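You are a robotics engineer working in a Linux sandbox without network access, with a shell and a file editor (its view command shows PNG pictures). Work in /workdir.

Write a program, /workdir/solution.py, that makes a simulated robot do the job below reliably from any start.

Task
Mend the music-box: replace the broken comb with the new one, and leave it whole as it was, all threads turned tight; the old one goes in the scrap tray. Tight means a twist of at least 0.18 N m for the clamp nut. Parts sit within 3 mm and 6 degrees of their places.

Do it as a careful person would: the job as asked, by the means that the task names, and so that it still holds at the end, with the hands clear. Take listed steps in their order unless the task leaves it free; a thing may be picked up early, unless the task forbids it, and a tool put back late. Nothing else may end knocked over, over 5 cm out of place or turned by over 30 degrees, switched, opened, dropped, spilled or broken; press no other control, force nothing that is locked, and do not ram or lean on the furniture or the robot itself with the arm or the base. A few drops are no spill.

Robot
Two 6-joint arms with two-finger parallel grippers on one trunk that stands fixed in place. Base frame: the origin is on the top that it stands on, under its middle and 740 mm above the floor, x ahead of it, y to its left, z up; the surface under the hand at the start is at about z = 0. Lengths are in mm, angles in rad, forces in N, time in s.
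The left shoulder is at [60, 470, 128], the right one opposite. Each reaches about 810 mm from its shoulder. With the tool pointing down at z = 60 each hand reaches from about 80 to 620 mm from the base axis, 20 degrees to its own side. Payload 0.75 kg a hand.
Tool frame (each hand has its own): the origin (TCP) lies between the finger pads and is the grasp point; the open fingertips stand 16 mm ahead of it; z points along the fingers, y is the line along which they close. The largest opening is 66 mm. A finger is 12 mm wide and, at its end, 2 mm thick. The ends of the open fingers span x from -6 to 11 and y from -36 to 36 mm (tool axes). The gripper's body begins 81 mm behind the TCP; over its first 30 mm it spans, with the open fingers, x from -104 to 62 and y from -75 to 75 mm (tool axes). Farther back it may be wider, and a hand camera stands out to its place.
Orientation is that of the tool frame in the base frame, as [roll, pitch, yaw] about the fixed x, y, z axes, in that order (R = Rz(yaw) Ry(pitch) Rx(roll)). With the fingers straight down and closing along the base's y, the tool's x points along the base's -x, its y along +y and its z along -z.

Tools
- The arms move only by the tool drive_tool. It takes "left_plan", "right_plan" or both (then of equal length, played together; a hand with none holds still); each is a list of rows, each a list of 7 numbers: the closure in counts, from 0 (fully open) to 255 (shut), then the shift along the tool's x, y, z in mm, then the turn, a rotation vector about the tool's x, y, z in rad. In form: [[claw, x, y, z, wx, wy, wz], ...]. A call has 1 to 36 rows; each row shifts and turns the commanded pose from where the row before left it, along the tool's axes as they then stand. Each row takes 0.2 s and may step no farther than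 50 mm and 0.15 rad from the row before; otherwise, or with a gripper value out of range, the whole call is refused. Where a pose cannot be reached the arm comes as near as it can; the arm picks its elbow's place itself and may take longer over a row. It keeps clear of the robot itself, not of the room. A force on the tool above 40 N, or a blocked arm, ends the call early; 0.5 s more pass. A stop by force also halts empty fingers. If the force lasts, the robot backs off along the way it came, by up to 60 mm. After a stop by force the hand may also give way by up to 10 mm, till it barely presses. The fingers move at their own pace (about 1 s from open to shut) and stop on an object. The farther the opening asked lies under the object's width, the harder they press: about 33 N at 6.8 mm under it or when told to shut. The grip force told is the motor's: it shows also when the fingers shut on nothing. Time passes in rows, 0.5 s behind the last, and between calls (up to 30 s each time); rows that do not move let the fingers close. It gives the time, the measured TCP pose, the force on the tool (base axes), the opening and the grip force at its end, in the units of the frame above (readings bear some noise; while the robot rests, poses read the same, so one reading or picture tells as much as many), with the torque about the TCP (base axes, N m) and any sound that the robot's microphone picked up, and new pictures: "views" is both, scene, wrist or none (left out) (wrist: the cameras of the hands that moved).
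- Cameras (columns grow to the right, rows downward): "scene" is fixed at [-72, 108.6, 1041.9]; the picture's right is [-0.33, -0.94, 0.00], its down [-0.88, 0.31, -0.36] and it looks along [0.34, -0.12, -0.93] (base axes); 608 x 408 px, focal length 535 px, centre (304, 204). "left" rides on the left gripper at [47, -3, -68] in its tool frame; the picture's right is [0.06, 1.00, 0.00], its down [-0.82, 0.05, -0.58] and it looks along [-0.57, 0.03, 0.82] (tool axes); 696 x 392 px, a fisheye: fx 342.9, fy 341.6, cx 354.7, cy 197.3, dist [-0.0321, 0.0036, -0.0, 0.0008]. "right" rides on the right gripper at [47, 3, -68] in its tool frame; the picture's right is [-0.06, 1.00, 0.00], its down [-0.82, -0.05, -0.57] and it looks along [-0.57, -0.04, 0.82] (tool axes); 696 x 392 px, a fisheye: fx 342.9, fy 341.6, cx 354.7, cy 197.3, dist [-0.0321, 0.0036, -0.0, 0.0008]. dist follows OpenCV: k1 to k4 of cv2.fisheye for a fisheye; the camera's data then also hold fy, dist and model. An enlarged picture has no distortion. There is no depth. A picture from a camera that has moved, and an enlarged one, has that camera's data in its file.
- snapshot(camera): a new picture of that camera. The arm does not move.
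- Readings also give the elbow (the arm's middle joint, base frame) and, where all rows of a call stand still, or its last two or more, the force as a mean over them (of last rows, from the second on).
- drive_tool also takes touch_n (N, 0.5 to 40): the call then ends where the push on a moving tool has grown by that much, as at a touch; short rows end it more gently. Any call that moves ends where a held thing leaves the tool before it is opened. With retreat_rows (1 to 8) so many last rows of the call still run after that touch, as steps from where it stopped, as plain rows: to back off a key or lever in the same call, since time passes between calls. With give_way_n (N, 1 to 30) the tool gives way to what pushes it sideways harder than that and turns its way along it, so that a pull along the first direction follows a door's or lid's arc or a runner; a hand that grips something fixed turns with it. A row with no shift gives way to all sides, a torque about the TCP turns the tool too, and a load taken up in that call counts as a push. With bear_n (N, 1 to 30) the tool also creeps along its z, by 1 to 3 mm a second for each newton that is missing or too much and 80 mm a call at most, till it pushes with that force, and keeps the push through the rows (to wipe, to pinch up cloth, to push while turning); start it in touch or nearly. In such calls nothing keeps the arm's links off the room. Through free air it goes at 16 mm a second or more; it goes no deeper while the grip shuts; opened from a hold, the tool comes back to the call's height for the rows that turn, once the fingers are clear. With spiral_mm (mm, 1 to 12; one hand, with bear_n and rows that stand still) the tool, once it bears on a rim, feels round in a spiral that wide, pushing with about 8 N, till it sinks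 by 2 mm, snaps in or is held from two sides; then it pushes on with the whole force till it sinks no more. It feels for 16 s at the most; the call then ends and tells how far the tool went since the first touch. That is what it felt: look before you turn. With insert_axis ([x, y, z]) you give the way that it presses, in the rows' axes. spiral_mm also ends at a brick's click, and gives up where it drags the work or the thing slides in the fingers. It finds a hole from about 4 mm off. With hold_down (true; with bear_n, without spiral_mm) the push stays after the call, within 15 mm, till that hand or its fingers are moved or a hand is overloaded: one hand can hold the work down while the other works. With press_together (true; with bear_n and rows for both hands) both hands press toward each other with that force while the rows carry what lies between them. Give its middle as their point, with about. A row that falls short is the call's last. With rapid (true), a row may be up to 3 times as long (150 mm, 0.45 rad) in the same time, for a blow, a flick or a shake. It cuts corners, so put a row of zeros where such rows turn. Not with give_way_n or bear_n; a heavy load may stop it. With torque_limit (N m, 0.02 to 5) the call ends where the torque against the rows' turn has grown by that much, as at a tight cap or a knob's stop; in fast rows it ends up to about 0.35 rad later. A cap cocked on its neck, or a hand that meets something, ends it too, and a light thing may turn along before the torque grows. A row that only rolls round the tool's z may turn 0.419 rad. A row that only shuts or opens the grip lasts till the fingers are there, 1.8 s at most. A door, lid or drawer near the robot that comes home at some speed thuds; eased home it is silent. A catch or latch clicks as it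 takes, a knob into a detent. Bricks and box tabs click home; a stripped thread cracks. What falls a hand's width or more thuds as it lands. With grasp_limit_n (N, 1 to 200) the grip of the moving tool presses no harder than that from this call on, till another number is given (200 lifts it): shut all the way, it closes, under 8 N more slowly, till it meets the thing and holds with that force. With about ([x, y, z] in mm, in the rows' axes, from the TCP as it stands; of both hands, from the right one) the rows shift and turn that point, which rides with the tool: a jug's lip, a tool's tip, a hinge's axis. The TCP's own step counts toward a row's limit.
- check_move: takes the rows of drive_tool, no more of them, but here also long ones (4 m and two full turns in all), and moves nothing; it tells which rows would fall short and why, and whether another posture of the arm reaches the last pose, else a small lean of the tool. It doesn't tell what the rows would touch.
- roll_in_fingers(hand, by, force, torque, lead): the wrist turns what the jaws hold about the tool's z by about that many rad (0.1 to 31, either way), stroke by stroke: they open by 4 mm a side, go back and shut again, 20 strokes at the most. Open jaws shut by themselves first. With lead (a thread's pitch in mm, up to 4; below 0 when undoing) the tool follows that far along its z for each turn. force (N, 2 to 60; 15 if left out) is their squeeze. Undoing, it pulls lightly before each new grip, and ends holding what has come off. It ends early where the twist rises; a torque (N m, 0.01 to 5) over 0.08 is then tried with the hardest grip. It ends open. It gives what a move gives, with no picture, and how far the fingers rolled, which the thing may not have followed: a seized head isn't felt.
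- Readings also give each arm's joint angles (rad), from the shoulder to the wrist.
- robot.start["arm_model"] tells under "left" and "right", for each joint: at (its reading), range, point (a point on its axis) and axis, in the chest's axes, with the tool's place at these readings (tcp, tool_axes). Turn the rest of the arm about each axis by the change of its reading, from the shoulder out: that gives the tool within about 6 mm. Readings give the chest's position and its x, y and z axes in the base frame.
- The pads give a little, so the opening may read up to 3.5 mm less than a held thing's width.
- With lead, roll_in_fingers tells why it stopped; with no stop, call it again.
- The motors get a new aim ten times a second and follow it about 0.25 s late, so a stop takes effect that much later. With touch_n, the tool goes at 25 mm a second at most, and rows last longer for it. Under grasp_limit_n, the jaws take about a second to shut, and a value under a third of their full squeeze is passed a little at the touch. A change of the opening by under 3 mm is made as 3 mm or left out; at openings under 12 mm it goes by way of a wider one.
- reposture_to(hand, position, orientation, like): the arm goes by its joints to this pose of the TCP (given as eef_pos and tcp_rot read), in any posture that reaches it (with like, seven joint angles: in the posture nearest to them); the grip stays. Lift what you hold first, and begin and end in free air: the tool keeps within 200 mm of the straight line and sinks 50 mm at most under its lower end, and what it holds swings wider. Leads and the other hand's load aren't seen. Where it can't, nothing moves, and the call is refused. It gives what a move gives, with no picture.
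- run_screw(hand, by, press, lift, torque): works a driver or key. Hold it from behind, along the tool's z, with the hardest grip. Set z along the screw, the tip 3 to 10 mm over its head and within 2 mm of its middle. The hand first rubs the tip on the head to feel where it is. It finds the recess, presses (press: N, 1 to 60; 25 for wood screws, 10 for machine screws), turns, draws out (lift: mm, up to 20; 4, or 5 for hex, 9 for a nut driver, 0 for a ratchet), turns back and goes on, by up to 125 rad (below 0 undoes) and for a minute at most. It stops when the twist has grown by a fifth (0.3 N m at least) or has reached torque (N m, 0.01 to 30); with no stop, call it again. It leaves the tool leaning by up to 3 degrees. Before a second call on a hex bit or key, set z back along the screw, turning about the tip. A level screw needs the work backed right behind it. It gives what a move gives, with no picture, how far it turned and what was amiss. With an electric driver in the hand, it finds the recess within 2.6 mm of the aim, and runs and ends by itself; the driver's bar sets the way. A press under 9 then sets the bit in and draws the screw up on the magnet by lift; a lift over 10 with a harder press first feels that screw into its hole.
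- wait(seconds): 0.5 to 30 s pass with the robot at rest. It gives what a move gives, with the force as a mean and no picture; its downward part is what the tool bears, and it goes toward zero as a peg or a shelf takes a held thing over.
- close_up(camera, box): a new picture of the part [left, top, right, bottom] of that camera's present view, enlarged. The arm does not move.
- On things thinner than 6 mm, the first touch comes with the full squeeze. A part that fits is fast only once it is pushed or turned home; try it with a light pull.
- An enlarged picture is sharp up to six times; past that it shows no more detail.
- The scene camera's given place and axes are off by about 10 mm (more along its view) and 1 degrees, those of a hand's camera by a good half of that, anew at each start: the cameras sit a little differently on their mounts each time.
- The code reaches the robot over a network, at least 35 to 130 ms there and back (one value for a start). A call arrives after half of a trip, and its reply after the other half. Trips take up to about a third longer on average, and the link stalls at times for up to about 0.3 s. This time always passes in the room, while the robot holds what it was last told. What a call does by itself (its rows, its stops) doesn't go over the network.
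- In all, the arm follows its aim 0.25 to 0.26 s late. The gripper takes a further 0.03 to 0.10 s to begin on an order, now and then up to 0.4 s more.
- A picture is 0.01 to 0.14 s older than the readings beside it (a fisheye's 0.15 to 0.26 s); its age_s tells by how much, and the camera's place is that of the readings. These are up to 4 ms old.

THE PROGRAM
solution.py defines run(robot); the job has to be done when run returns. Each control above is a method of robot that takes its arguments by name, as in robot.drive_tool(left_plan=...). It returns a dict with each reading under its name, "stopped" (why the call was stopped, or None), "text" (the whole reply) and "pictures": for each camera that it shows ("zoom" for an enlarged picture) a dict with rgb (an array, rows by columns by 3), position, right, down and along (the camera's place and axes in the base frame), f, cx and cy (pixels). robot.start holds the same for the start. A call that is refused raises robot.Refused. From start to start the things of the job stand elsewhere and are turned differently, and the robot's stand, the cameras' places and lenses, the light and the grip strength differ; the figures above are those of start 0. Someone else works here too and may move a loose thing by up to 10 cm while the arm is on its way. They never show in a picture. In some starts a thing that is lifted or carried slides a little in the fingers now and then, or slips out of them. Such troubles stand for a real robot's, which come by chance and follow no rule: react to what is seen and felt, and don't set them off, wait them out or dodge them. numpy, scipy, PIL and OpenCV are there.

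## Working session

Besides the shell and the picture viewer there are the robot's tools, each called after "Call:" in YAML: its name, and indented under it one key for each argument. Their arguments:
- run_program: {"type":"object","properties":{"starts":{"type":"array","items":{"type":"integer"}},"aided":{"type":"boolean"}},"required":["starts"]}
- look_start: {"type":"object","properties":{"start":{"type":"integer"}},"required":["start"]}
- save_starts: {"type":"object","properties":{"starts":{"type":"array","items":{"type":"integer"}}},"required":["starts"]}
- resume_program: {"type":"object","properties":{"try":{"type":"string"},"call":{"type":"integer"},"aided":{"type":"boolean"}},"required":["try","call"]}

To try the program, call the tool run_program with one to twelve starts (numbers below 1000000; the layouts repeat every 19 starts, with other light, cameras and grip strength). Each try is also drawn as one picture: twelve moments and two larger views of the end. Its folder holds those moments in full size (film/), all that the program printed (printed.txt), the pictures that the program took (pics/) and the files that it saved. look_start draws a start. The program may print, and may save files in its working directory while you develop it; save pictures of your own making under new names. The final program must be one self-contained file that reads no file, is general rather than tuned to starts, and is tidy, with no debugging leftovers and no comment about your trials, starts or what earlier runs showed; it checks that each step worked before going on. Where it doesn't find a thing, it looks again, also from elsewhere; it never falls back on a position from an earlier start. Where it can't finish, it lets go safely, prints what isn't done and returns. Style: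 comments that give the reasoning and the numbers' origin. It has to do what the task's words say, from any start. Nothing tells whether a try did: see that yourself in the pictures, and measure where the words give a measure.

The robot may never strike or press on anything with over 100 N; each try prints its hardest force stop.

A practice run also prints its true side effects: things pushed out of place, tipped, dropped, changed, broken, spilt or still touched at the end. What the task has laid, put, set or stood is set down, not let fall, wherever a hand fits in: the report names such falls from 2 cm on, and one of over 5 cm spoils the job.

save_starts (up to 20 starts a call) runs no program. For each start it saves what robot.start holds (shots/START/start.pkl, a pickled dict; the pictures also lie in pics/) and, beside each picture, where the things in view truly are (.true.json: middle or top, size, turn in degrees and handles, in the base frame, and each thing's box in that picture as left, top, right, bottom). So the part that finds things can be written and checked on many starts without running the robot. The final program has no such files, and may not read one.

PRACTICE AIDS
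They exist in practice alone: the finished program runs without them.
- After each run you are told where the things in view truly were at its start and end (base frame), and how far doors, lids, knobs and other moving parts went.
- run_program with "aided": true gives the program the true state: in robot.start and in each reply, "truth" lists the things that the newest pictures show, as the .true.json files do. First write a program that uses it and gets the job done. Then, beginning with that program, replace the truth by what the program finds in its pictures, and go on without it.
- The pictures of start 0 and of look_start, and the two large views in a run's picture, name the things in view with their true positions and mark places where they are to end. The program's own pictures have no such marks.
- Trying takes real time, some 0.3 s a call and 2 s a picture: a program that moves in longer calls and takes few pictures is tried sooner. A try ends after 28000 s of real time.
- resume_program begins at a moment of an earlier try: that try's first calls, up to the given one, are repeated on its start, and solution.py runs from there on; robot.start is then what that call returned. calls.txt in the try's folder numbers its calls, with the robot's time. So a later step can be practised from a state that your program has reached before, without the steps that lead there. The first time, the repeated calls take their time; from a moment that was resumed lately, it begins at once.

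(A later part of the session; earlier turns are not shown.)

```bash
cd /workdir && cat src/60_handling.py
```

```text
# ---------------------------------------------------------------- getting about, taking and putting

# From this height of the TCP a hand's camera takes in most of the box.
OVERVIEW = 200.0
ASIDES = ((0, 0), (0, 70), (0, -70), (-70, 0))
# The corners of the fingertips when they are open for a part.
TIP_SPOTS = np.array([[x, y, TIP] for x in (-8, 12) for y in (-24, 0, 24)], float)
# The TCP as seen from the middle of the shut fingertips.
FROM_TIPS = shift(-3, 0, -TIP)
# The lowest corners of the gripper's body.
BODY_SPOTS = np.array([[x, y, -81] for x in (-104, -20, 62) for y in (-75, 0, 75)], float)


def underside(part, pitch=20.0):
    """Points on a part's lower faces, that far apart at the most."""
    def spread(a, b):
        return np.linspace(a, b, math.ceil((b - a) / pitch) + 1)
    return np.array([[x, y, block[4]] for block in part.blocks for x in spread(*block[:2]) for y in spread(*block[2:4])])


def stud_points(height):
    return np.array([[end * STUD_X, STUD_Y, height] for end in (-1, 1)])


def open_fingers(width):
    """Points on the fingers when they are open for a part of that width."""
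    root, tip = FINGER[0], FINGER[1]
    levels = [(k, *(tip + k * (root - tip))[1:]) for k in (0, 0.15, 0.3, 0.46, 0.6, 1)]
    return np.array([[x, side * (width / 2 + 5.5 + y), z] for k, back, z in levels
                     for x in (-2 - 12 * k, 3, 9 + 6 * k) for y in (0, back) for side in (-1, 1)])


class Handling(World):
    """The moves that every step is made of."""

    # Room under a hand on its way: this allows for the arm's sag and for a comb that droops.
    clearance = 18.0

    def obstacles(self, points, but):
        """For each block of the other things: the height of its top, and how far the points are beside it (or within it)."""
        for thing in self.things:
            if thing is not but and thing.known:
                x, y, _ = apply(inverse(thing.place), points).T
                for x0, x1, y0, y1, _, top in thing.bulk:
                    dx, dy = np.maximum(x0 - x, x - x1), np.maximum(y0 - y, y - y1)
                    beside = np.where((dx > 0) & (dy > 0), np.hypot(dx, dy), np.maximum(dx, dy))
                    yield apply(thing.place, np.column_stack([x.clip(x0, x1), y.clip(y0, y1), 0 * x + top]))[:, 2], beside

    def floor_under(self, points, but=None, margin=30.0):
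        """The height of what stands under or near each point. The margin covers the readings' error."""
        tops = (top * (beside < margin) for top, beside in self.obstacles(points, but))
        return functools.reduce(np.maximum, tops, np.zeros(len(points)))

    def room(self, part, grip):
        """How much room the open fingers have round a part, up to 5 mm."""
        points = apply(part.tool_at(grip), np.concatenate([open_fingers(part.width_at(grip)), BODY_SPOTS]))
        # A part that seems to end just over the table in truth stands on it.
        lowest = apply(part.place, underside(part))[:, 2].min()
        if points[:, 2].min() < (lowest if lowest < 10 else 0) - 1:
            return -20.0
        return min(5.0, *(np.maximum(beside, 3 * (points[:, 2] - top + 1)).min() for top, beside in self.obstacles(points, part)))

    def travel(self, hand, target):
        """Goes to a pose, with the other hand out of the way."""
        for other in self.hands:
            if other is not hand:
                self.rest(other)
        self.go(hand, target)

    def go(self, hand, target):
        """Goes to a pose over whatever lies between. A load is carried slowly and no higher than it must be."""
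        part = self.load(hand)
        spots = np.concatenate([TIP_SPOTS, BODY_SPOTS] + ([apply(part.local, underside(part))] if part else []))
        target = hand.within_reach(target)
        way = [hand.tool, *map(hand.within_reach, hand.way_to(target)[1:])]
        ends = way[0][2, 3], target[2, 3]
        heights = []
        for place in way:
            points = apply(place, spots)
            needed = place[2, 3] + (self.floor_under(points, part) + self.clearance - points[:, 2]).max()
            heights.append(max(needed, max(ends) if part is None else min(ends)))
        heights = [max(heights[max(k - 1, 0):k + 2]) for k in range(len(way))]
        way = [shift(z=z - place[2, 3]) @ place for z, place in zip(heights, way)] + [target]
        way = [hand.as_read(hand.within_reach(place)) for place in (way if part else way[:-2:2] + way[-2:])]
        stopped = hand.glide(way, *((21.0, 0.115) if part else (45.0, 0.14)))
        self.check_hold(hand)
        if stopped:
            # Whatever it met, it gets off it upward and keeps higher from now on.
            self.clearance += 10
            hand.nudge(z=40, step=8)
            raise Trouble(f'the {hand.side} arm was stopped on its way')
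        if np.linalg.norm((hand.read - way[-1])[:3, 3]) > 30:
            if part is None and hand.tool[2, 3] > 130:
                hand.unwind()
            raise Trouble(f'the {hand.side} arm has not got to the end of its way')

    def rest(self, hand):
        """Takes a hand out to its own side, clear of the other arm and of the scene camera's view."""
        if np.linalg.norm((hand.read - hand.resting)[:3, 3]) > 40:
            self.go(hand, hand.resting)

    def hover_over(self, hand, point, heading, aside=(0, 0), height=OVERVIEW):
        """The fingers leave the view clear from under the camera to 80 mm behind the TCP."""
        if np.hypot(*point[:2]) < 130:
            heading = math.atan2(point[1], point[0])
        target = shift(*aside) @ downward([*point[:2], height], heading) @ shift(25)
        # It keeps in front of the trunk and off the leaflet.
        target[0, 3] = np.clip(target[0, 3], 40, 400)
        target[:2, 3] *= max(1, 150 / np.hypot(*target[:2, 3]))
        self.travel(hand, target)

    def find(self, hand, thing):
        """Sees a thing from where the hand is, or else from above and from round about."""
        if self.see(hand, thing):
            return
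        heading = heading_of(hand.tool)
        # Seen along its length, the box only tells where it is by its end.
        along = 100 * math.cos(heading - heading_of(thing.place)) * (thing is self.box)
        for aside in ASIDES:
            self.hover_over(hand, apply(thing.place, [along, 0, 0]), heading, aside)
            if self.see(hand, thing):
                return
        thing.lost_by = hand
        raise Trouble(f'the {thing.name} is not where it was')

    def lookouts(self, thing):
        """Takes a hand to one place after another from where a thing may show, and gives that hand and the place.

        First comes where the thing last was, then where the scene camera hints at it, and then the whole table.
        """
        if thing.lost_by:
            hand, last = thing.lost_by, laid_flat(thing.place, 0)
            hand.open_to(OPENING)
            heading = heading_of(hand.tool)
            for aside in ASIDES:
                self.hover_over(hand, last[:3, 3], heading, aside)
                yield hand, last
        for hand in self.hands:
            self.rest(hand)
        hints = self.hints(thing)[:3]
        everywhere = [flat(x, y, math.pi / 2) for y in (-400, -250, -100, 100, 250, 400) for x in (220, 400)]
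        for guess, aside in [(hint, aside) for aside in ASIDES[:3] for hint in hints] + [(spot, (0, 0)) for spot in everywhere]:
            hand = min(self.hands, key=lambda h: h.distance(guess[:3, 3]))
            # The picture is widest across the camera's side.
            tools = [guess @ downward([0, 0, 0], end * math.pi / 2) for end in (-1, 1)]
            across = min(tools, key=lambda tool: abs(hand.roll_for(tool)))
            self.hover_over(hand, guess[:3, 3], heading_of(across), aside)
            yield hand, guess

    def locate(self, thing):
        """Finds a thing that stands on the table."""
        last = thing.local
        for hand, guess in self.lookouts(thing):
            thing.local, thing.seen_by = guess, None
            if self.see_standing(hand, thing, self.without_others(self.look(hand), thing)):
                thing.lost_by = None
                return
            thing.local = last
        raise Trouble(f'the {thing.name} is nowhere to be seen')

    def retrieve(self, part):
        """Finds a part that has got away. What looks like it from above is then looked at from close by."""
        part.give(None)
        part.seen_by, tried = None, []
        for hand, last in self.lookouts(part):
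            found = self.fallen(hand, part, last[:3, 3], 120, 2.0, tried)
            if found:
                middle = found[2][:3, 3]
                tried.append(found[2])
                height = max(middle[2] + (70 if isinstance(part, Nut) else 110), self.floor_under(middle[None], part, 60)[0] + 45)
                self.hover_over(hand, middle, heading_of(hand.tool), height=height)
                close = self.fallen(hand, part, middle, 20, 1.0)
                # Nothing else looks this much like a comb, and from close by it may not all be in the picture.
                if not (isinstance(part, Comb) and found[0] > 0.7) or close and close[0] > found[0] - 0.15:
                    found = close
            if found and found[0] > part.convincing:
                self.settle(part, *found[1:])
                part.seen_by, part.lost_by = hand, None
                return
        raise Trouble(f'the {part.name} is nowhere to be seen')

    def fallen(self, hand, part, point, reach, step, but=()):
        """The likeliest way in which a part lies near a point, by a new picture: its score, posture and place, or None."""
        view = self.look(hand)
        near = [thing for thing in (self.box, self.tray) if np.linalg.norm(thing.place[:2, 3] - point[:2]) < 260]
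        any(self.see_standing(hand, thing, view) for thing in near)
        for other in self.things:
            if other is not part and other.known and type(other) is type(part):
                view = view.without(other.place, other.blocks)
        found = []
        for posture in part.postures:
            part.lie(posture)
            # The bar stays on its edge only on the table, and plumb.
            plumb = posture and isinstance(part, Bar)
            doubt = [10, 10, 2, 0.01, 0.01, 0.1] if plumb else [10, 10, 8] + [0.2 if isinstance(part, Comb) else 0.1] * 3
            for height in (2, 25, 45, 62) if self.box in near and not plumb else (2,):
                fits = self.sweep(view, part, np.r_[point[:2], height], reach, part.headings(), step, doubt)
                if posture == 1 and isinstance(part, Nut):
                    # Seen edge on, a nut's two sides are easily mixed up.
                    fits += [fit([(view, self.model(part))], f.place @ flat(0, 0, math.pi), doubt, WIDE) for f in fits[:2]]
                # Of two fits that are as good, the one that leans less is the likelier.
                found += [(f.score - 0.2 * tilt_of(f.place), posture, f.place) for f in fits if self.may_be(view, part, f)
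                          and self.can_lie(part, f.place)]
        if isinstance(part, Comb) and self.box in near:
            found += [(f.score, 1, f.place) for f in self.ladders(view, part, step)]
        found = sorted((f for f in found if all(apart(f[2], other) > 15 for other in but)), key=lambda f: -f[0])
        self.note(hand, 'fallen', part, found)
        return found[0] if found else None

    def ladders(self, view, comb, step):
        """Fits of a comb that stands like a ladder. The studs leave it free only along the box."""
        comb.lie(1)
        likely = self.box.place @ shift(0, -24, PLATE[5])
        headings = heading_of(likely) + np.radians(range(-10, 11, 5))
        fits = self.sweep(view, comb, likely[:3, 3], 30, headings, step, [10, 10, 4, 0.06, 0.02, 0.1])
        return [f for f in fits if self.may_be(view, comb, f)
                and np.abs(as_twist(inverse(likely) @ f.place) / [40, 12, 12, 0.25, 0.12, 0.25]).max() < 1]

    def lies_free(self, part, place):
        return not self.floor_under(apply(place, underside(part, 5)), part, 4).any()

    def can_lie(self, part, place):
        """Whether a part at this place is neither in the air nor within something, and has something to lean on if it leans."""
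        points = apply(place, underside(part, 5))
        over = points[:, 2] - self.floor_under(points, part, 1)
        return over.min() < 15 and np.median(over) > -15 and tilt_of(place) < (0.25 if self.lies_free(part, place) else 0.9)

    def settle(self, part, posture, place):
        """Works out what a part that was seen at this place lies on."""
        part.lie(posture)
        place = facing_as_before(part, place)
        floors = self.floor_under(apply(place, underside(part, 5)), part, 1)
        height = floors[floors < place[2, 3] + 6].max(initial=0)
        # A tilt shows the less well, the narrower the part is.
        unseen = np.maximum(0.07, 1.7 / underside(part)[:, :2].max(0))
        level = np.linalg.norm(place[2, :2] / unseen) < 1 and abs(place[2, 3] - height) < 6
        if level and not height or self.lies_free(part, place):
            part.give(None, laid_flat(place, 0))
        else:
            holder = min((self.box, self.tray), key=lambda thing: apart(thing.place, place) - 50 * (thing is self.box))
            part.give(holder, inverse(holder.place) @ (laid_flat(place, height) if level else place))

    def line_up(self, hand, thing, aim, miss, rounds=6):
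        """Takes the hand to aim(), looking at the thing after each move, till miss() is under 1 or the rounds are up."""
        for _ in range(12):
            self.find(hand, thing)
            target = aim()
            if hand.strain(target, 0) > 1.01:
                raise Trouble(f"the {thing.name} is out of the {hand.side} hand's reach")
            off = as_twist(inverse(target) @ hand.tool)
            if apart(hand.tool, target) > 20 or abs((hand.tool - target)[2, 3]) > 50 or abs(off[5]) > 0.2:
                self.travel(hand, shift(z=30) @ target)
                continue
            rounds -= 1
            # The demands ease as the rounds go by.
            if miss(off) < 1 + 0.1 * (5 - rounds) or rounds < 0:
                return
            # Each approach scatters anew, so a small error is only made up in part.
            hand.approach(target, 1.0 if np.linalg.norm(off[:3]) > 3 else 0.7)
        raise Trouble(f'the {hand.side} hand does not get to the {thing.name}')

    def reach_for(self, hand, part, grip):
        """Puts the open fingers round a part."""
        part.width = part.width_at(grip)
        hand.open_to(part.width + 11)
        first_look = part.tool_at(grip)
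        if part.on_studs and not isinstance(part, Nut):
            # The first look is from over the box's end.
            first_look = first_look @ shift(120 - abs(grip[0, 3]))
        if apart(first_look, hand.tool) > 40 or part.holder is None:
            height = OVERVIEW if part.holder else 100 if isinstance(part, Nut) else 150
< truncated lines 274-411 >
... """Opens the jaws and takes them up and away."""
        clear = hand.tool @ shift(2 if isinstance(part, Comb) else 0)
        # On the table, a ladder is let down by the finger that is under it.
        hand.open_to(OPENING if part.is_ladder and part.holder is None else part.width + 12)
        # An arm that was pushing sideways strays once it is free, and a finger would drag the part up. So it rises by stages.
        for rise in (1.5, 4, 7, 30)[:3 + part.is_ladder]:
            self.note(hand, 'let go', part, (inverse(clear) @ hand.tool)[:3, 3])
            hand.creep(clear @ shift(z=-rise), 0.7, step=3)
        hand.nudge(z=26, step=9)
        self.note(hand, 'gone', part, (inverse(clear) @ hand.tool)[:3, 3])

    def foot(self, hand):
        """The height of the load's underside where the fingers hold it."""
        part = self.load(hand)
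        return apply(part.place, apply(inverse(part.local), [0, 0, TIP]) * [1, 1, 0])[2]

    def lower(self, hand, height, highest):
        """Goes down till the load's foot is at that height, or meets something.

        The joints' friction can pass for a touch. So one that comes above the highest likely height has to come thrice.
        """
        early = 0
        for _ in range(5):
            way = self.foot(hand) - height
            if way < 0.6:
                break
            # 6 N lie just over what the joints' friction adds to the reading during a steady descent.
            stopped = hand.nudge(z=-way, step=1.0, touch_n=6.0)
            self.check_hold(hand)
            early += bool(stopped)
            if stopped and (self.foot(hand) < highest or early == 3):
                break

    def set_down(self, hand, place, holder=None):
        """Lowers the load from just above onto its place, and lets go."""
        part = self.load(hand)
        self.lower(hand, place[2, 3] - 15, place[2, 3] + 5)
        self.note(hand, 'set down', part, np.array([self.foot(hand) - place[2, 3]]))
        lies = laid_flat(part.place, place[2, 3])
        part.give(holder)
        part.place, part.seen_by = lies, hand
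        self.let_go(hand, part)

    def ways(self, part, places):
        """The hands and grips that serve a part at all these places, easiest first."""
        options = [(max(hand.strain(place @ grip) for place in places), hand, grip) for hand in self.hands for grip in part.grips]
        return [(hand, grip) for strain, hand, grip in sorted(options, key=lambda option: option[0]) if strain < 1]

    def ways_out(self, part):
        """The hands and grips that can take a part from where it lies. Room for the fingers counts more than ease,
        and one that has failed thrice makes way for the others."""
        options = [(hand.strain(part.tool_at(grip)), self.room(part, grip), hand, grip)
                   for hand in self.hands for grip in part.holds() if hand.strain(part.tool_at(grip), 0) < 1]
        options.sort(key=lambda o: o[0] + (o[0] > 1) - o[1] / 5 + 1.5 * (part.misses(*o[2:]) // 3))
        return [(hand, grip) for _, room, hand, grip in options if room > options[0][1] - 2]

    def is_bare(self, points, but, margin):
        """Whether a hand can work low over these points. The trunk, the arms' feet and the leaflet stand round the table."""
        return (np.hypot(*points[:, :2].T).min() > 110 and points[:, 0].max() < 420 and np.abs(points[:, 1]).max() < 540
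                and min(hand.distance(point) for hand in self.hands for point in points) > 130
                and np.all(self.floor_under(points, but, margin) <= np.maximum(points[:, 2] - 15, 0)))

    def free_spot(self, part, ways, suits=None):
        """The nearest suitable spot on the bare table to which one of these ways can take a part, with that hand and grip."""
        now = part.place
        spots = [flat(x, y, heading_of(now) + turned) for x in range(10, 331, 20) for y in range(-440, 441, 20)
                 for turned in np.radians(range(-180, 180, 20))]
        spots.sort(key=lambda spot: apart(spot, now) + 60 * abs(wrap(heading_of(spot) - heading_of(now))))
        outline = np.concatenate([underside(part), *(apply(grip, TIP_SPOTS) for grip in part.grips)])
        for margin, ease, ahead in ((40, 0.92, 315), (25, 0.97, 315), (10, 1.02, 340)):
            for spot in spots:
                points, tcps = apply(spot, outline), apply(spot, [grip[:3, 3] for grip in part.grips])
                # The gripper reaches 105 mm from the TCP, and must keep off the trunk, the arms' feet and the leaflet.
                if np.hypot(*tcps[:, :2].T).min() < 175 or tcps[:, 0].max() > ahead or points[:, 0].max() > ahead + 35:
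                    continue
                if min(hand.distance(tcp) for hand in self.hands for tcp in tcps) < 200:
                    continue
                if self.floor_under(points, part, margin).any():
                    continue
                able = next(((hand, grip) for hand, grip in ways if hand.strain(spot @ grip) < ease), None)
                if able and (suits is None or suits(spot, ease)):
                    return spot, *able
        raise Trouble(f'there is no room to put the {part.name} down')

    def put_at(self, hand, spot):
        part = self.load(hand)
        self.travel(hand, shift(z=22) @ spot @ inverse(part.local))
        self.set_down(hand, spot)
        if isinstance(part, Nut) or part.is_ladder:
            # It may have toppled.
            part.lost_by = hand
            self.retrieve(part)
        else:
            self.find(hand, part)

    def shift_to(self, part, suits):
        spot, hand, grip = self.free_spot(part, self.ways_out(part), suits)
        self.take(hand, part, grip)
        self.put_at(hand, spot)

    def lay_aside(self, part, onward):
        """Puts a part on the table, at a spot from which it can be taken to one of the onward places."""
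        self.shift_to(part, lambda spot, ease: any(
            hand.strain(spot @ grip) < ease for place in onward for hand, grip in self.ways(part, [spot, place])))

    def turner(self, nut, spot, ease=1.0):
        """The hand that has reach and room to give a nut at this spot a quarter turn, or None.

        The hand slants across its arm. Slanting along it, the wrist would straighten and flip over.
        """
        first = spot @ nut.turning_grip()
        tools = [first, first @ twist([0, 0, 0, 0, -math.pi / 2, 0])]
        if self.is_bare(np.concatenate([apply(tool, BODY_SPOTS) for tool in tools]), nut, 15):
            for hand in self.hands:
                if 0.9 < abs(hand.roll_for(first)) < 2.0 and max(map(hand.strain, tools)) < ease:
                    return hand
        return None

    def stand_up(self, nut):
        """Turns a fallen nut upright on the table, a quarter turn at a time."""
        for _ in range(6):
            if not nut.posture:
                return
            if nut.posture == 2 and nut.holder is None:
                # On its face it can be taken from any side.
                nut.local = max((nut.local @ flat(0, 0, turned) for turned in np.radians(range(0, 360, 20))),
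                                key=lambda spot: self.turner(nut, spot) is not None)
            hand = nut.holder is None and self.turner(nut, nut.place)
            if not hand:
                self.shift_to(nut, lambda spot, ease: self.turner(nut, spot, ease - 0.05))
                continue
            spot, shape = nut.place, nut.shape
            self.take(hand, nut, nut.turning_grip())
            nut.lie(nut.posture - 1)
            nut.local = nut.as_gripped = nut.local @ shape @ inverse(nut.shape)
            self.put_at(hand, spot)
        raise Trouble(f'the {nut.name} does not stand upright')

    def freer_side(self, part):
        """Which way along its own y a long part has more room."""
        def crowding(side):
            return self.floor_under(apply(part.place, underside(part) + [0, 18 * side, 0]), part, 5).sum()
        return min((-1, 1), key=crowding)

    def push(self, hand, part, way):
        """Moves the fingertips by a shift along a part's axes, and looks where that has left the part."""
        # Sideways, the joints' friction alone can read as over 15 N.
        hand.creep(shift(*part.place[:3, :3] @ way) @ hand.tool, step=2.5, touch_n=28.0)
        hand.nudge(z=30, step=6)
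        part.lost_by = hand
        self.retrieve(part)

    def tip_over(self, bar):
        """Lays the bar flat when it stands on its edge: the shut fingertips bear on its top and draw it to the freer side."""
        hand, side = bar.seen_by, self.freer_side(bar)
        tools = [bar.place @ downward([0, 2 * side, BAR_ON_EDGE[5]], end * math.pi / 2) @ FROM_TIPS for end in (-1, 1)]
        tool = min(tools, key=hand.strain)
        hand.open_to(0)
        self.travel(hand, shift(z=30) @ tool)
        hand.approach(shift(z=10) @ tool)
        hand.nudge(z=-20, step=1.0, touch_n=6.0)
        # Once its top has gone 8 mm, it falls by itself.
        self.push(hand, bar, [0, 20 * side, -2])

    def lay_down(self, comb):
        """Takes a comb that stands like a ladder off the box, and lays it flat on the table."""
        ways = self.ways_out(comb)
        if not ways:
            raise Trouble(f"the {comb.name} is out of the hands' reach")
        hand, grip = ways[0]
        spot = self.free_spot(comb, ways[:1], lambda spot, _: self.is_bare(apply(spot @ grip, BODY_SPOTS), comb, 15))[0]

        def behind_it(height):
            return shift(z=height) @ comb.place @ grip @ shift(z=-30)
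        comb.failed.append((hand, grip))
        hand.open_to(comb.width + 22)
        self.travel(hand, behind_it(65))
        self.line_up(hand, self.box, lambda: behind_it(25), lambda off: np.abs(off[:3]).max() / 3)
        hand.creep(behind_it(0), step=3)
        hand.creep(comb.place @ grip, step=3, touch_n=12.0)
        self.shut_on(hand, comb, grip)
        self.lift(hand, 55)
        comb.failed.clear()
        self.put_at(hand, spot)

    def has_room(self, part, moved):
        """Whether a hand could freely take a part, once that has been moved this way."""
        return any(hand.strain(part.place @ moved @ grip, 0.5) < 1 and self.room(part, moved @ grip) > 4
                   for hand in self.hands for grip in part.holds())

    def pusher(self, part, lane):
        """A hand that can lead its shut fingertips along a lane, with its pose at the start in the part's frame; or None.
        Near its own shoulder a hand has to slant."""
        back = lane[0] - lane[-1]
        for slant, turned, hand in itertools.product((0, 0.4), np.radians((0, 180, 90, -90)), self.hands):
            outward = pose(turn(slant * unit(np.cross([0, 0, 1], lane[0] - [*hand.shoulder, 0]))))
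            tool = outward @ downward([0, 0, 0], math.atan2(back[1], back[0]) + turned) @ FROM_TIPS
            body = np.concatenate([apply(shift(*point) @ tool, BODY_SPOTS) for point in lane])
            if (max(hand.strain(shift(*point) @ tool, 0.5) for point in lane) < 1
                    and np.all(self.floor_under(body, part, 10) < body[:, 2] - 10)):
                return hand, inverse(part.place) @ shift(*lane[0]) @ tool
        return None

    def shove(self, part):
        """Slides a long part to where a hand has room and reach to take it, by the shortest way."""
        side = self.freer_side(part)
        y = part.grips[0][1, 3] + 5 * side
        # The fingertips start 14 mm off an end, which swings out a little when it is pushed, or off the back.
        pushes = [([74 * end, y, 3], [-end, 0.1 * side, 0]) for end in (-1, 1)] + [([0, part.blocks[0][2] - 14, 3], [0, 1, 0])]
        for way, (start, along) in itertools.product(range(30, 181, 30), np.array(pushes)):
            moved = shift(*way * along.round())
            lane = apply(part.place, start + np.outer(np.linspace(0, way + 15, 7), along))
            ends = apply(part.place @ moved, underside(part))
            points = np.concatenate([lane, ends])
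            # The trunk's foot is 60 mm in radius, and an arm's 90.
            if (np.hypot(*points[:, :2].T).min() < 65 or min(hand.distance(at) for hand in self.hands for at in points) < 100
                    or self.floor_under(lane, part, 8).any() or self.floor_under(ends, part, -4).any()):
                continue
            pusher = self.has_room(part, moved) and self.pusher(part, lane)
            if pusher:
                self.slide(part, *pusher, (way + 15) * along)
                return

    def slide(self, part, hand, start, way):
        hand.open_to(32)
        self.travel(hand, shift(z=130) @ part.place @ start)
        self.line_up(hand, part, lambda: shift(z=28) @ part.place @ start, lambda off: np.abs(off[:3]).max() / 2.5)
        hand.open_to(0)
        hand.creep(part.place @ start, step=2, touch_n=10.0)
        self.push(hand, part, way)

    def bring(self, part, places):
        """Takes a part in a hand and grip that serve for one of these places; if none does, by way of the table."""
        def options():
            if not part.swing:
                part.local = part.local @ flat(0, 0, heading_of(places[0]) - heading_of(part.place))
            least = min(-1, max(self.room(part, grip) for grip in part.holds()) - 1)
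            return [(hand, grip, place) for place in places for hand, grip in self.ways(part, [part.place, place])
                    if self.room(part, grip) > least and part.misses(hand, grip) < 3]
        if part.posture:
            raise Trouble(f'the {part.name} does not lie flat')
        for _ in range(3):
            if part.holder is None and not isinstance(part, Nut) and not self.has_room(part, np.eye(4)):
                self.shove(part)
        if not options() or isinstance(part, Nut) and tilt_of(part.local) > 0.1:
            self.lay_aside(part, places)
        if not options() or part.posture:
            raise Trouble(f'the {part.name} cannot be taken as it lies')
        hand, grip, place = min(options(), key=lambda o: max(o[0].strain(o[2] @ o[1]), o[0].strain(part.place @ o[1])))
        self.take(hand, part, grip)
        return hand, grip, place

    def free_hands(self):
        """Sets down what a hand still holds, and gets empty fingers clear of what they were at."""
        for hand in self.hands:
            part = self.load(hand)
            if part:
                grip = inverse(part.local)
                self.put_at(hand, self.free_spot(part, [(hand, grip)])[0])
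            elif hand.tool[2, 3] < 120:
                hand.open_to(36)
                hand.nudge(z=30, step=6)

    def recover(self):
        self.free_hands()
        for thing in self.things:
            if thing.lost_by:
                (self.retrieve if isinstance(thing, Part) else self.locate)(thing)
        if self.bar.posture:
            self.tip_over(self.bar)
        for comb in (self.old, self.new):
            if comb.is_ladder:
                self.lay_down(comb)
```

```bash
cd /workdir && cat src/40_hand.py && cat src/10_geometry.py
```

```text
# ---------------------------------------------------------------- the arms

OPENING = 66.0
ROLL_LIMIT, BEND_LIMIT = 3.05, 2.17
SHOULDER_HEIGHT = 113.0
# The readings list seven joints, of which the third is a blank.
JOINTS = [0, 1, 3, 4, 5, 6]
# The joints stick within 5 to 14 mrad of their aim, the last one has play besides. Those that stand still while the
# hand goes down are shaken loose before a fine move, by these shares of a swing that dies away.
SHAKE = np.array([0.8, 0, 0, 1, 0, 1.7])
# How far each joint trails its aim while it moves (rad), from stepping it to and fro.
DRAG = np.array([0.0022, 0.012, 0.008, 0.0035, 0.005, 0.0015])
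# A wall may stand this close beside a shoulder.
ELBOW_ROOM = 105.0


class Hand:
    """An arm with its gripper and camera. It takes and gives true poses, and allows for the readings' error."""

    def __init__(self, robot, side, readings):
        self.robot, self.side, self.readings = robot, side, readings
        self.sign = 1 if side == 'left' else -1
        arm = readings['arm_model'][side]
        chest = pose(np.transpose(readings['chest axes']), readings['chest position'])
        self.joint_zero = np.array(arm['at'])[JOINTS]
        self.joint_points = apply(chest, arm['point'])[JOINTS]
        self.joint_axes = unit(np.array(arm['axis']) @ chest[:3, :3].T)[JOINTS]
        self.shoulder = self.joint_points[0, :2]
        self.resting, self.posture = downward([360, self.shoulder[1], 250], math.pi), self.reading('joint angles')
        # The camera's place on the gripper as the robot's description gives it; calibrate() refines it.
        s = self.sign
        axes = np.column_stack([[0.06 * s, 0.9982, 0], [-0.817, 0.049 * s, -0.5745], [-0.5735, 0.035 * s, 0.8185]])
        self.mount = pose(Rotation.from_matrix(axes).as_matrix(), [47, -2.8 * s, -68.1])
        self.error_turn, self.error_shift = np.eye(3), np.zeros(3)
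        self.claw = 255 * (1 - self.gap / OPENING)
        self.anchored_at, self.calibrated = None, False
        # Where the arm has been told to be, and how far each joint trails that.
        self.aim, self.lag = self.read, np.zeros(6)

    def reading(self, name):
        return np.array(self.readings[f'{self.side}_{name}'])

    @property
    def gap(self):
        return float(self.reading('finger_gap'))

    @property
    def read(self):
        return pose(Rotation.from_euler('xyz', self.reading('tcp_rot')).as_matrix(), self.reading('eef_pos'))

    def bearing(self, point):
        away = np.asarray(point)[:2] - self.shoulder
        return math.atan2(away[1], away[0])

    def distance(self, point):
        return np.linalg.norm(np.asarray(point)[:2] - self.shoulder)

    def error_at(self, point):
        """The readings' error sits mostly in the wrist, so it swings round the shoulder with the arm."""
        swing = turn([0, 0, self.bearing(point)])
        return swing @ self.error_turn @ swing.T, swing @ self.error_shift

    @property
    def tool(self):
        read = self.read
        rot, pos = self.error_at(read[:3, 3])
        return pose(rot @ read[:3, :3], read[:3, 3] + pos)

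    place = tool

    def as_read(self, target):
        point = target[:3, 3]
        for _ in range(3):
            rot, pos = self.error_at(point)
            point = target[:3, 3] - pos
        return pose(rot.T @ target[:3, :3], point)

    def anchor(self, seen, known):
        """Learns the readings' error from a thing that shows at one pose and is known to be at another."""
        true, read = known @ inverse(seen) @ self.tool, self.read
        swing = turn([0, 0, self.bearing(read[:3, 3])])
        self.error_turn = swing.T @ true[:3, :3] @ read[:3, :3].T @ swing
        self.error_shift = swing.T @ (true[:3, 3] - read[:3, 3])
        self.anchored_at = read

    def doubt(self):
        """How far the tool may be from where it is thought to be (mm, rad): this grows with the way since the last anchor."""
        if self.anchored_at is None:
            return 12.0, 0.06
        way = as_twist(inverse(self.anchored_at) @ self.read)
        way = np.linalg.norm(way[:3]) + 60 * np.linalg.norm(way[3:])
        return min(0.8 + 0.04 * way, 8.0), min(0.008 + 0.00015 * way, 0.035)

    def roll_for(self, target):
        """The last joint's angle at a downward pose: 0 with the camera on the shoulder's side."""
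        return wrap(heading_of(target) - self.bearing(target[:3, 3]) - math.pi)

    def links(self, read):
        """The upper arm and the forearm at a pose, as vectors. Both are 303 mm long, and end 185 mm behind the TCP."""
        reach = apply(read, [0, 0, -185]) - [*self.shoulder, SHOULDER_HEIGHT]
        up = unit(np.cross(np.cross(reach, [0, 0, 1]), reach)) * math.sqrt(max(303 ** 2 - reach @ reach / 4, 0))
        return reach / 2 + up, reach / 2 - up

    def limits(self, read, spare=1.0):
        """How near a pose is to each of the arm's limits, and the way off it. 1 is at the limit, less some room to spare.

        The links are 85 mm thick. The elbow's room comes last.
        """
        upper, fore = self.links(read)
        wrist, body = upper + fore, apply(read, [-25, 0, -100])
        out, distance, span = unit(wrist[:2]), np.hypot(*wrist[:2]), np.linalg.norm(wrist)
        bend = math.acos(np.clip(unit(fore) @ read[:3, 2], -1, 1))
        # By check_move the gripper meets the arm's foot 125 mm from the shoulder, or 175 mm when it stands across, and
        # the trunk, a post on the base axis, when the middle of its body is 100 mm from there.
        nearest = 127 + 13 * spare + min(70 * abs(math.sin(self.roll_for(read))), 50)
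        # A nearly straight arm reads its joints' friction as 20 N and more.
        return [(span / (602 - 14 * spare), -out), (bend / (BEND_LIMIT - 0.1 * spare), -out), (nearest / distance, out),
                ((100 + 3 * spare) / np.hypot(*body[:2]), unit(body[:2])),
                ((85 - upper[:2] @ out) * abs(out[1]) / ELBOW_ROOM, out)]

    def within_reach(self, target):
        """The nearest pose that the arm reaches. Above the work it also keeps its elbow in."""
        read = self.as_read(target)
        for _ in range(100):
            share, way = max(self.limits(read)[:None if target[2, 3] > 110 else -1], key=lambda limit: limit[0])
            if share <= 1:
                break
            read, target = shift(*3 * way) @ read, shift(*3 * way) @ target
        return target

    def strain(self, target, spare=1.0):
        """Under 1 if the arm can work at and over a pose; the less, the easier. With no spare it can just get there."""
        read = self.as_read(target)
        *shares, elbow = (share for share, _ in self.limits(shift(z=15 + 25 * spare) @ read, spare))
        # A hand that leans across its arm has to roll farther, or less far, than an upright one.
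        roll, (x, y, _) = self.roll_for(read), self.links(read)[1] @ read[:3, :3]
        roll = max(abs(roll), abs(roll + wrap(math.atan2(-y, -x) - roll)))
        return max(*shares, min(elbow, 0.98), roll / (ROLL_LIMIT - 0.03 - 0.22 * spare))

    def jacobian(self):
        """How the tool shifts and turns (base axes) with each joint."""
        link, columns = np.eye(4), []
        changes = self.reading('joint angles')[JOINTS] - self.joint_zero
        for point, axis, change in zip(self.joint_points, self.joint_axes, changes):
            along = link[:3, :3] @ axis
            columns.append(np.r_[np.cross(along, self.read[:3, 3] - apply(link, point)), along])
            link = link @ shift(*point) @ pose(turn(axis * change)) @ shift(*-point)
        return np.transpose(columns)

    def call(self, control, **arguments):
        reply = getattr(self.robot, control)(**arguments)
        self.readings.update(reply)
        if reply.get('stopped') or 'bear_n' in arguments:
            # These set the aim back to where the arm is.
            self.aim, self.lag = self.read, np.zeros(6)
        return reply

    def play(self, rows, **options):
        for row in rows:
            self.aim = self.aim @ twist(row[1:])
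        return self.call('drive_tool', **{f'{self.side}_plan': rows}, **options)['stopped']

    def rows(self, poses, step, turn_step):
        """Rows of drive_tool that lead from the present reading through these poses, also given as read."""
        rows, here = [], self.read
        for there in poses:
            whole = inverse(here) @ there
            rotation = turn_vector(whole)
            n = max(1, math.ceil(max(np.linalg.norm(whole[:3, 3]) / step, np.linalg.norm(rotation) / turn_step)))
            rows += [[round(self.claw), *map(float, turn(-rotation * k / n) @ whole[:3, 3] / n), *map(float, rotation / n)]
                     for k in range(n)]
            here = there
        return rows

    def drive(self, poses, step=30.0, turn_step=0.12, **options):
        """Goes through poses given as read. Returns why it was stopped, or None."""
        start, rows = self.read, self.rows(poses, step, turn_step)
        for first in range(0, len(rows), 36):
            stopped = self.play(rows[first:first + 36], **options)
            if stopped:
                return stopped
        for here, there in zip([start] + poses, poses):
            self.lag = np.clip(self.lag + self.joint_change(here, there), -DRAG, DRAG)
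        return None

    def glide(self, poses, *steps):
        """A move through free air. Where it ends, the joints trail their aim by their drag alone."""
        stopped = self.drive(poses, *steps)
        self.aim = self.with_joints(self.read, self.lag)
        return stopped

    def relax(self):
        """Takes back what the arm was told and has not done. It then neither pushes nor creeps on."""
        self.drive([self.read @ inverse(self.aim) @ self.read])
        self.lag = np.zeros(6)

    def joint_change(self, here, there):
        return np.linalg.solve(self.jacobian(), np.r_[there[:3, 3] - here[:3, 3], turn_vector(there[:3, :3] @ here[:3, :3].T)])

    def with_joints(self, place, change):
        motion = self.jacobian() @ change
        return pose(turn(motion[3:]) @ place[:3, :3], place[:3, 3] + motion[:3])

    def creep(self, target, share=1.0, **options):
        """A short straight move. Joints that turn back are first led through their drag, or the hand would stray by 4 mm."""
        start, end = self.read, self.as_read(target)
        change = self.joint_change(start, end)
        lead = np.where(np.abs(change) > 0.0015, share * (DRAG * np.sign(change) - self.lag), 0)
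        return self.drive([self.with_joints(start, lead), self.with_joints(end, lead)], **options)

    def nudge(self, x=0.0, y=0.0, z=0.0, **options):
        return self.drive([shift(x, y, z) @ self.read], **options)

    def way_to(self, target):
        """Poses along a long straight move. The hand rolls the way that keeps its last joint in range."""
        start = self.tool
        roll = self.roll_for(self.as_read(target)) - self.roll_for(self.read)

        def heading_at(k):
            return roll * k + wrap(self.bearing((1 - k) * start[:3, 3] + k * target[:3, 3]) - self.bearing(start[:3, 3]))
        lean = turn_vector(turn([0, 0, -heading_at(1)]) @ target[:3, :3] @ start[:3, :3].T)
        n = max(1, math.ceil(max(abs(heading_at(1)) / 0.11, apart(target, start) / 20)))
        return [pose(turn([0, 0, heading_at(k)]) @ turn(lean * k) @ start[:3, :3], (1 - k) * start[:3, 3] + k * target[:3, 3])
                for k in np.arange(n + 1) / n]

    def approach(self, target, gain=1.0):
        """A fine move in free air, good to about half a millimetre: comes down on the target from 16 mm above."""
        end = self.read @ twist(gain * as_twist(inverse(self.read) @ self.as_read(target)))
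        heights = (16, 16, 13, 10, 7.5, 5.5, 4, 2.5, 1.5, 0.5)
        swings = np.geomspace(0.026, 0.007, len(heights)) * (-1) ** np.arange(len(heights))
        path = [shift(z=z) @ self.with_joints(end, a * SHAKE) for z, a in zip(heights, swings)]
        return self.glide(path + [end])

    def roll(self, angle, rise=0.0, step=0.4, **options):
        """Turns about the fingers' axis, anticlockwise as seen from above."""
        n = max(1, math.ceil(abs(angle) / step))
        return self.play([[round(self.claw), 0, 0, -rise / n, 0, 0, -angle / n]] * n, **options)

    def unwind(self):
        """Takes an arm that has got stuck against one of its limits back to its rest, by its joints."""
        angles = Rotation.from_matrix(self.resting[:3, :3]).as_euler('xyz')
        self.call('reposture_to', hand=self.side, position=self.resting[:3, 3].tolist(), orientation=angles.tolist(),
                  like=self.posture.tolist())
        self.aim, self.lag = self.read, np.zeros(6)

    def feel_down(self):
        """Bears lightly on what is under the load and feels round in a spiral till it sinks."""
        self.play([[round(self.claw), 0, 0, 0, 0, 0, 0]] * 2, bear_n=4, spiral_mm=3)

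    def open_to(self, gap, **options):
        self.claw = 255 * (1 - gap / OPENING)
        self.drive([self.read], **options)

    def look(self):
        """A new picture from the hand's camera. Pictures come 0.2 s late, so the arm settles first."""
        self.call('wait', seconds=0.5)
        return View(self.call('snapshot', camera=self.side)['pictures'][self.side], self.tool @ self.mount)

    def without_fingers(self, view):
        view = view.copy()
        for sign in (-1, 1):
            a, b, c, d, e = view.seen(self.tool, finger_corners(self.gap, sign))
            # From their roots the fingers run on to the picture's side and bottom.
            far = view.picture['cx'] + sign * 400
            view.cover(np.array([a, b, c, d, e, 3 * e - 2 * d, [far, 500], [far, a[1] - 8], a + [sign * 40, -8]]), 3)
        return view

    def calibrate(self):
        """Finds where the camera sits from the outline of the fingers at two openings."""
        sightings = []
        for gap in (24.0, 50.0):
            self.open_to(gap)
            view, edges = View(self.look().picture, np.eye(4)), finger_edges(self.gap).moved(inverse(self.mount))
            sightings.append((view, lambda eye, edges=edges: edges))
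        # Cameras sit off by about 3 mm across their view, 7 mm along it and a third of a degree.
        starts = search(*sightings[-1], np.eye(4), lattice((12, 12, 21), (1.5, 1.5, 3)), span=5)
        best = best_of(fit(sightings, np.eye(4), [3, 3, 7] + [0.006] * 3, start=start) for _, start in starts)
        if best.share > 0.6:
            self.mount, self.calibrated = self.mount @ inverse(best.place), True
"""Mends the music-box: nuts and clamp bar off, broken comb into the scrap tray, new comb on, bar back, nuts tight.

The arms' readings are too far off for this work, so each move is made by sight: the things' edges are fitted in the
pictures of the hand that is about to act, and the last millimetre is found by feel. Each step is checked, and after a
mishap the parts are looked for and the step is taken up again.
"""

import copy
import functools
import itertools
import math

import cv2
import numpy as np
from scipy.spatial.transform import Rotation


# ---------------------------------------------------------------- geometry
# Poses are 4 x 4 matrices, lengths mm, angles rad.

def pose(rot=None, pos=(0, 0, 0)):
    m = np.eye(4)
    if rot is not None:
        m[:3, :3] = rot
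    m[:3, 3] = pos
    return m


def shift(x=0.0, y=0.0, z=0.0):
    return pose(pos=(x, y, z))


def turn(vector):
    return cv2.Rodrigues(np.asarray(vector, float))[0]


def turn_vector(rot):
    return Rotation.from_matrix(rot[:3, :3]).as_rotvec()


def twist(v):
    """The pose that shifts by v[:3] and turns by the rotation vector v[3:]."""
    return pose(turn(v[3:]), v[:3])


def as_twist(m):
    return np.r_[m[:3, 3], turn_vector(m)]


def flat(x, y, heading, z=0.0):
    return twist([x, y, z, 0, 0, heading])


def inverse(m):
    return pose(m[:3, :3].T, -m[:3, :3].T @ m[:3, 3])


def apply(m, points):
    return np.asarray(points, float) @ m[:3, :3].T + m[:3, 3]


def apart(a, b):
    """The level distance between two poses."""
    return np.linalg.norm(a[:2, 3] - b[:2, 3])


def heading_of(m):
    return math.atan2(m[1, 0], m[0, 0])


def tilt_of(m):
    return math.acos(np.clip(m[2, 2], -1, 1))


def wrap(angle):
    return (angle + math.pi) % (2 * math.pi) - math.pi


def unit(v):
    v = np.asarray(v, float)
    return v / (np.linalg.norm(v, axis=-1, keepdims=True) + 1e-12)


def levelling(m):
    """The smallest turn that sets a pose's z upright."""
    axis = np.cross(m[:3, 2], [0, 0, 1])
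    return turn(unit(axis) * tilt_of(m))


def downward(pos, heading):
    """A tool pose with the fingers straight down and the tool's x (the camera's side) at that heading."""
    c, s = math.cos(heading), math.sin(heading)
    return pose([[c, s, 0], [s, -c, 0], [0, 0, -1]], pos)
```

```bash
cd /workdir && sed -n 270,415p src/60_handling.py; cat dev/moved.py; cat /tmp/mc2.py
```

```text
            # The first look is from over the box's end.
            first_look = first_look @ shift(120 - abs(grip[0, 3]))
        if apart(first_look, hand.tool) > 40 or part.holder is None:
            height = OVERVIEW if part.holder else 100 if isinstance(part, Nut) else 150
            self.travel(hand, shift(z=height - first_look[2, 3]) @ first_look)
        # A comb's ledge is come at from outside.
        outside = shift(6 if isinstance(part, Comb) else 0)
        askew = 0.3 if not part.swing else 0.06 if isinstance(part, Nut) else 0.015
        self.line_up(hand, part, lambda: shift(z=15) @ part.tool_at(grip) @ outside,
                     lambda off: np.abs(off / [1.5, 1.0, 4, 0.02, 0.02, askew]).max())
        if isinstance(part, Comb):
            self.nestle(hand, part, grip)
            return
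        for gain in (1.0, 0.6):
            high = (hand.tool - part.tool_at(grip))[2, 3]
            if high > 1.2 and hand.nudge(z=-gain * high, step=3, touch_n=10.0):
                hand.nudge(z=2)
                break
        for _ in range(2 * (isinstance(part, Nut) and not part.posture and not part.on_studs)):
            # The pads end 3 mm behind the TCP. A nut that is held near there tips in them, and then misses its thread.
            if not -1.8 < (inverse(part.tool_at(grip)) @ hand.tool)[0, 3] < 0.9:
                hand.creep(part.tool_at(grip) @ shift(-0.3), 0.7, step=2)
        self.note(hand, 'down', part, as_twist(inverse(part.tool_at(grip)) @ hand.tool))

    def nestle(self, hand, comb, grip):
        """Slides a finger's flank up to the teeth's plate.

        The tips stay off the table: touching, they would jam. Coming in too high, the flank would ride up on the plate.
        """
        stopped = hand.creep(comb.place @ grip @ shift(5, 0, -1.5), step=3)
        for attempt in range(8):
            if stopped:
                raise Trouble(f'the fingers have met something beside the {comb.name}')
            if not self.see(hand, comb):
                raise Trouble(f'the {comb.name} does not show between the fingers')
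            off = as_twist(inverse(comb.place @ grip) @ hand.tool)
            self.note(hand, 'nestle', comb, off)
            good = off[0] < 0.7 and abs(off[1]) < 2.2 and (-1.3 if off[0] > -0.4 else -0.7) < off[2] < 1.1
            if attempt and good or attempt == 7:
                return
            target = comb.place @ grip @ shift(-0.5 if off[0] < 0 else -1.2, off[1] / 2, 0.2)
            # Small corrections would overshoot, if the joints were led through the whole of their drag.
            stopped = hand.creep(target, 0.7 if attempt else 1.0, step=2)

    def shut_on(self, hand, part, grip):
        hand.open_to(0)
        gap = hand.gap
        # On a comb's ledge the jaws read within 0.7 mm, unless a finger has jammed.
        if abs(gap - part.width) > (0.85 if isinstance(part, Comb) and not part.is_ladder else 2.5):
            self.let_go(hand, part)
            part.lost_by = None if part.on_studs else hand
            raise Trouble(f'the jaws shut to {gap:.1f} mm on the {part.name}')
        # A part that is pushed against the studs would jam on them.
        hand.relax()
        part.give(hand)
        if isinstance(part, Nut) or part.is_ladder:
            # The jaws centre it and square it up.
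            part.local = shift(z=part.local[2, 3] - inverse(grip)[2, 3]) @ inverse(grip)
        part.as_gripped = part.local

    def take(self, hand, part, grip):
        """Picks a part up, clear of what is round it. A comb that hangs badly is put back while it is still low."""
        part.failed.append((hand, grip))
        self.reach_for(hand, part, grip)
        holder, place, on_studs, seated = part.holder, part.place, part.on_studs, part.seated
        self.shut_on(hand, part, grip)
        self.look(hand)
        if isinstance(part, Nut):
            # One that a finger has tipped up can be clamped askew, and would spring out of the jaws later.
            askew = not part.shows and not part.posture and tilt_of(place) < 0.1
        else:
            # Wrenched round by over 1.3 degrees, a comb binds on the studs.
            askew = isinstance(part, Comb) and on_studs and abs(turn_vector(part.local @ grip)[2]) > 0.023
        # That is not seen for sure, so a third try goes ahead anyway.
        if askew and len(part.failed) < 3:
            part.give(holder)
            part.place, part.lost_by = place, None if on_studs else hand
            self.let_go(hand, part)
            raise Trouble(f'the {part.name} is not square in the fingers')
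        wedged = isinstance(part, Comb) and self.is_wedged(part)
        if wedged:
            self.draw_out(hand, part)
        elif not seated and not isinstance(part, Nut):
            self.unhook(hand, part)
        self.lift(hand, 12)
        self.look(hand)
        # A comb that is well pinched hangs within a degree or two.
        if isinstance(part, Comb) and not wedged and np.abs(turn_vector(part.local @ grip)[1:]).max() > 0.05:
            self.set_down(hand, place, holder)
            part.lost_by = hand if tilt_of(place) > 0.07 else None
            raise Trouble(f'the {part.name} does not hang well in the fingers')
        # Its far end may droop or hang on a stud, so each stage is measured.
        for _ in range(5):
            points = apply(part.place, underside(part, 5))
            wanted = 12 + (self.floor_under(points, part, 10) - points[:, 2]).max()
            if wanted < 4:
                break
            self.lift(hand, min(wanted, 26))
            self.look(hand)
        part.failed.clear()

    def is_wedged(self, comb):
        """Whether a comb has slid off the bed with its teeth under the cylinder."""
        x, y, z = apply(inverse(self.box.place) @ comb.place, [0, COMB_TEETH[3], COMB_TEETH[5]])
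        facing = abs(wrap(heading_of(comb.place) - heading_of(self.box.place))) < 0.4
        return facing and abs(x) < 100 and 22 < y < 48 and z < 42

    def draw_out(self, hand, comb):
        """A wedged comb has a stud behind it. It is raised like a ladder, with its teeth sliding back on the plate.
        At 40 degrees its back is level with the stud's tip, and it can be drawn out over that."""
        start, ends = inverse(self.box.place) @ comb.place, [[0, COMB_BACK[2], 0], [0, *COMB_TEETH[3:5]]]
        for more in np.linspace(0, 0.7 - tilt_of(start), 5)[1:]:
            raised = start @ twist([0, 0, 0, -more, 0, 0])
            rear, tip = apply(start, ends) - apply(raised, ends)
            hand.creep(self.box.place @ shift(0, rear[1] + 0.5, tip[2] + 6 * more) @ raised @ inverse(comb.local), 0.7, step=2)
            self.see(hand, self.box)
            self.note(hand, 'ladder', comb, np.r_[apply(inverse(self.box.place) @ comb.place, ends).ravel(), tilt_of(comb.place)])
        hand.creep(comb.place @ shift(0, -20, 4) @ inverse(comb.local), step=2)
        self.check_hold(hand)

    def unhook(self, hand, part):
        """A long part that has fallen with a hole on a stud is cocked, and binds there: a straight pull would lift the box.
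        So it is levelled about that hole, with no point of it going down, and eased up the stud."""
        for _ in range(6):
            holes = apply(part.place @ inverse(part.seat), stud_points(part.seat[2, 3]))
            studs = apply(self.box.place, stud_points(STUD_TOP))
            hooked = [hole for hole in holes for stud in studs if np.linalg.norm((hole - stud)[:2]) < 6 and hole[2] < stud[2] + 2]
            self.note(hand, 'unhook', part, np.r_[apply(inverse(self.box.place), holes).ravel(), tilt_of(part.place) * 57.3])
            if not hooked:
                return
            level = shift(*hooked[0]) @ pose(levelling(part.place)) @ shift(*-hooked[0]) @ part.place
            rise = (apply(part.place, underside(part)) - apply(level, underside(part)))[:, 2].max()
            hand.creep(shift(z=rise) @ level @ inverse(part.local), step=2, turn_step=0.02)
            self.lift(hand, 6)
            self.see(hand, self.box)

    def lift(self, hand, height):
        hand.creep(shift(z=height) @ hand.tool, step=2.5)
        self.check_hold(hand)

    def let_go(self, hand, part):
        """Opens the jaws and takes them up and away."""
        clear = hand.tool @ shift(2 if isinstance(part, Comb) else 0)
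        # On the table, a ladder is let down by the finger that is under it.
        hand.open_to(OPENING if part.is_ladder and part.holder is None else part.width + 12)
        # An arm that was pushing sideways strays once it is free, and a finger would drag the part up. So it rises by stages.
exec(open('dev/dv.py').read())
def setup(s):
    class R: start=pickle.load(open(f'shots/{s}/start.pkl','rb'))
    w=Job(R);T={}
    for t in json.load(open(glob.glob(f'shots/{s}/pics/*scene.true.json')[0]))['things']: T.setdefault(t['name'],[]).append(t)
    for t,n in((w.box,'musical box'),(w.tray,'scrap tray'),(w.new,'new comb')): t.local=true_place(T,n);t.local[2,3]=0
    for n in w.nuts: n.give(w.box,n.rest)
    w.bar.give(None)
    w.bar.local=w.free_spot(w.bar,w.ways_out(w.bar),lambda spot, ease: any(hand.strain(spot @ grip) < ease for hand, grip in w.ways(w.bar, [spot, w.box.place@BAR_SEAT])))[0]
    w.old.give(w.tray,shift(z=4));return w
def cases(w,rng,n):
    c=w.new;p0=c.local
    for k in range(n):
        a=rng.uniform(0,6.283);d=rng.uniform(50,100);c.local=shift(d*math.cos(a),d*math.sin(a))@p0@flat(0,0,rng.normal(0,.06))
        pts=apply(c.local,underside(c,10))
        if w.floor_under(pts,c,5).any() or min(h.distance(p) for h in w.hands for p in pts)<95: continue
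        yield c
if __name__=='__main__':
    rng=np.random.default_rng(0);tot=np.zeros(3)
    for s in range(19):
        w=setup(s);r=np.zeros(3);ex=[]
        for c in cases(w,rng,120):
            bad=not w.ways_out(c);r+=[1,not w.has_room(c,np.eye(4)),bad]
            if bad: ex.append(six(c.place).round()[[0,1,5]].tolist())
        tot+=r
        if r[1]: print(s,r,ex[:3])
    print(tot)
exec(open('dev/moved.py').read().split("if __name__")[0])
from collections import Counter
rng=np.random.default_rng(0);r=[]
for s in (1,4,8,9,10,14,15,17):
    w=setup(s)
    for c in cases(w,rng,100):
        if not w.has_room(c,np.eye(4)):
            out=[None];w.slide=lambda p,h,st,way:out.append((h.side[0],'r' if way[0]==0 else 'e',int(abs(way).max()-15),round(math.acos(-st[2,2]),1) if st[2,2]>-.999 else 0,int(round(wrap(heading_of(st)-math.atan2(-way[1],-way[0]))/1.57))%4))
            w.shove(c);r.append(out[-1])
print(Counter(r).most_common())
```

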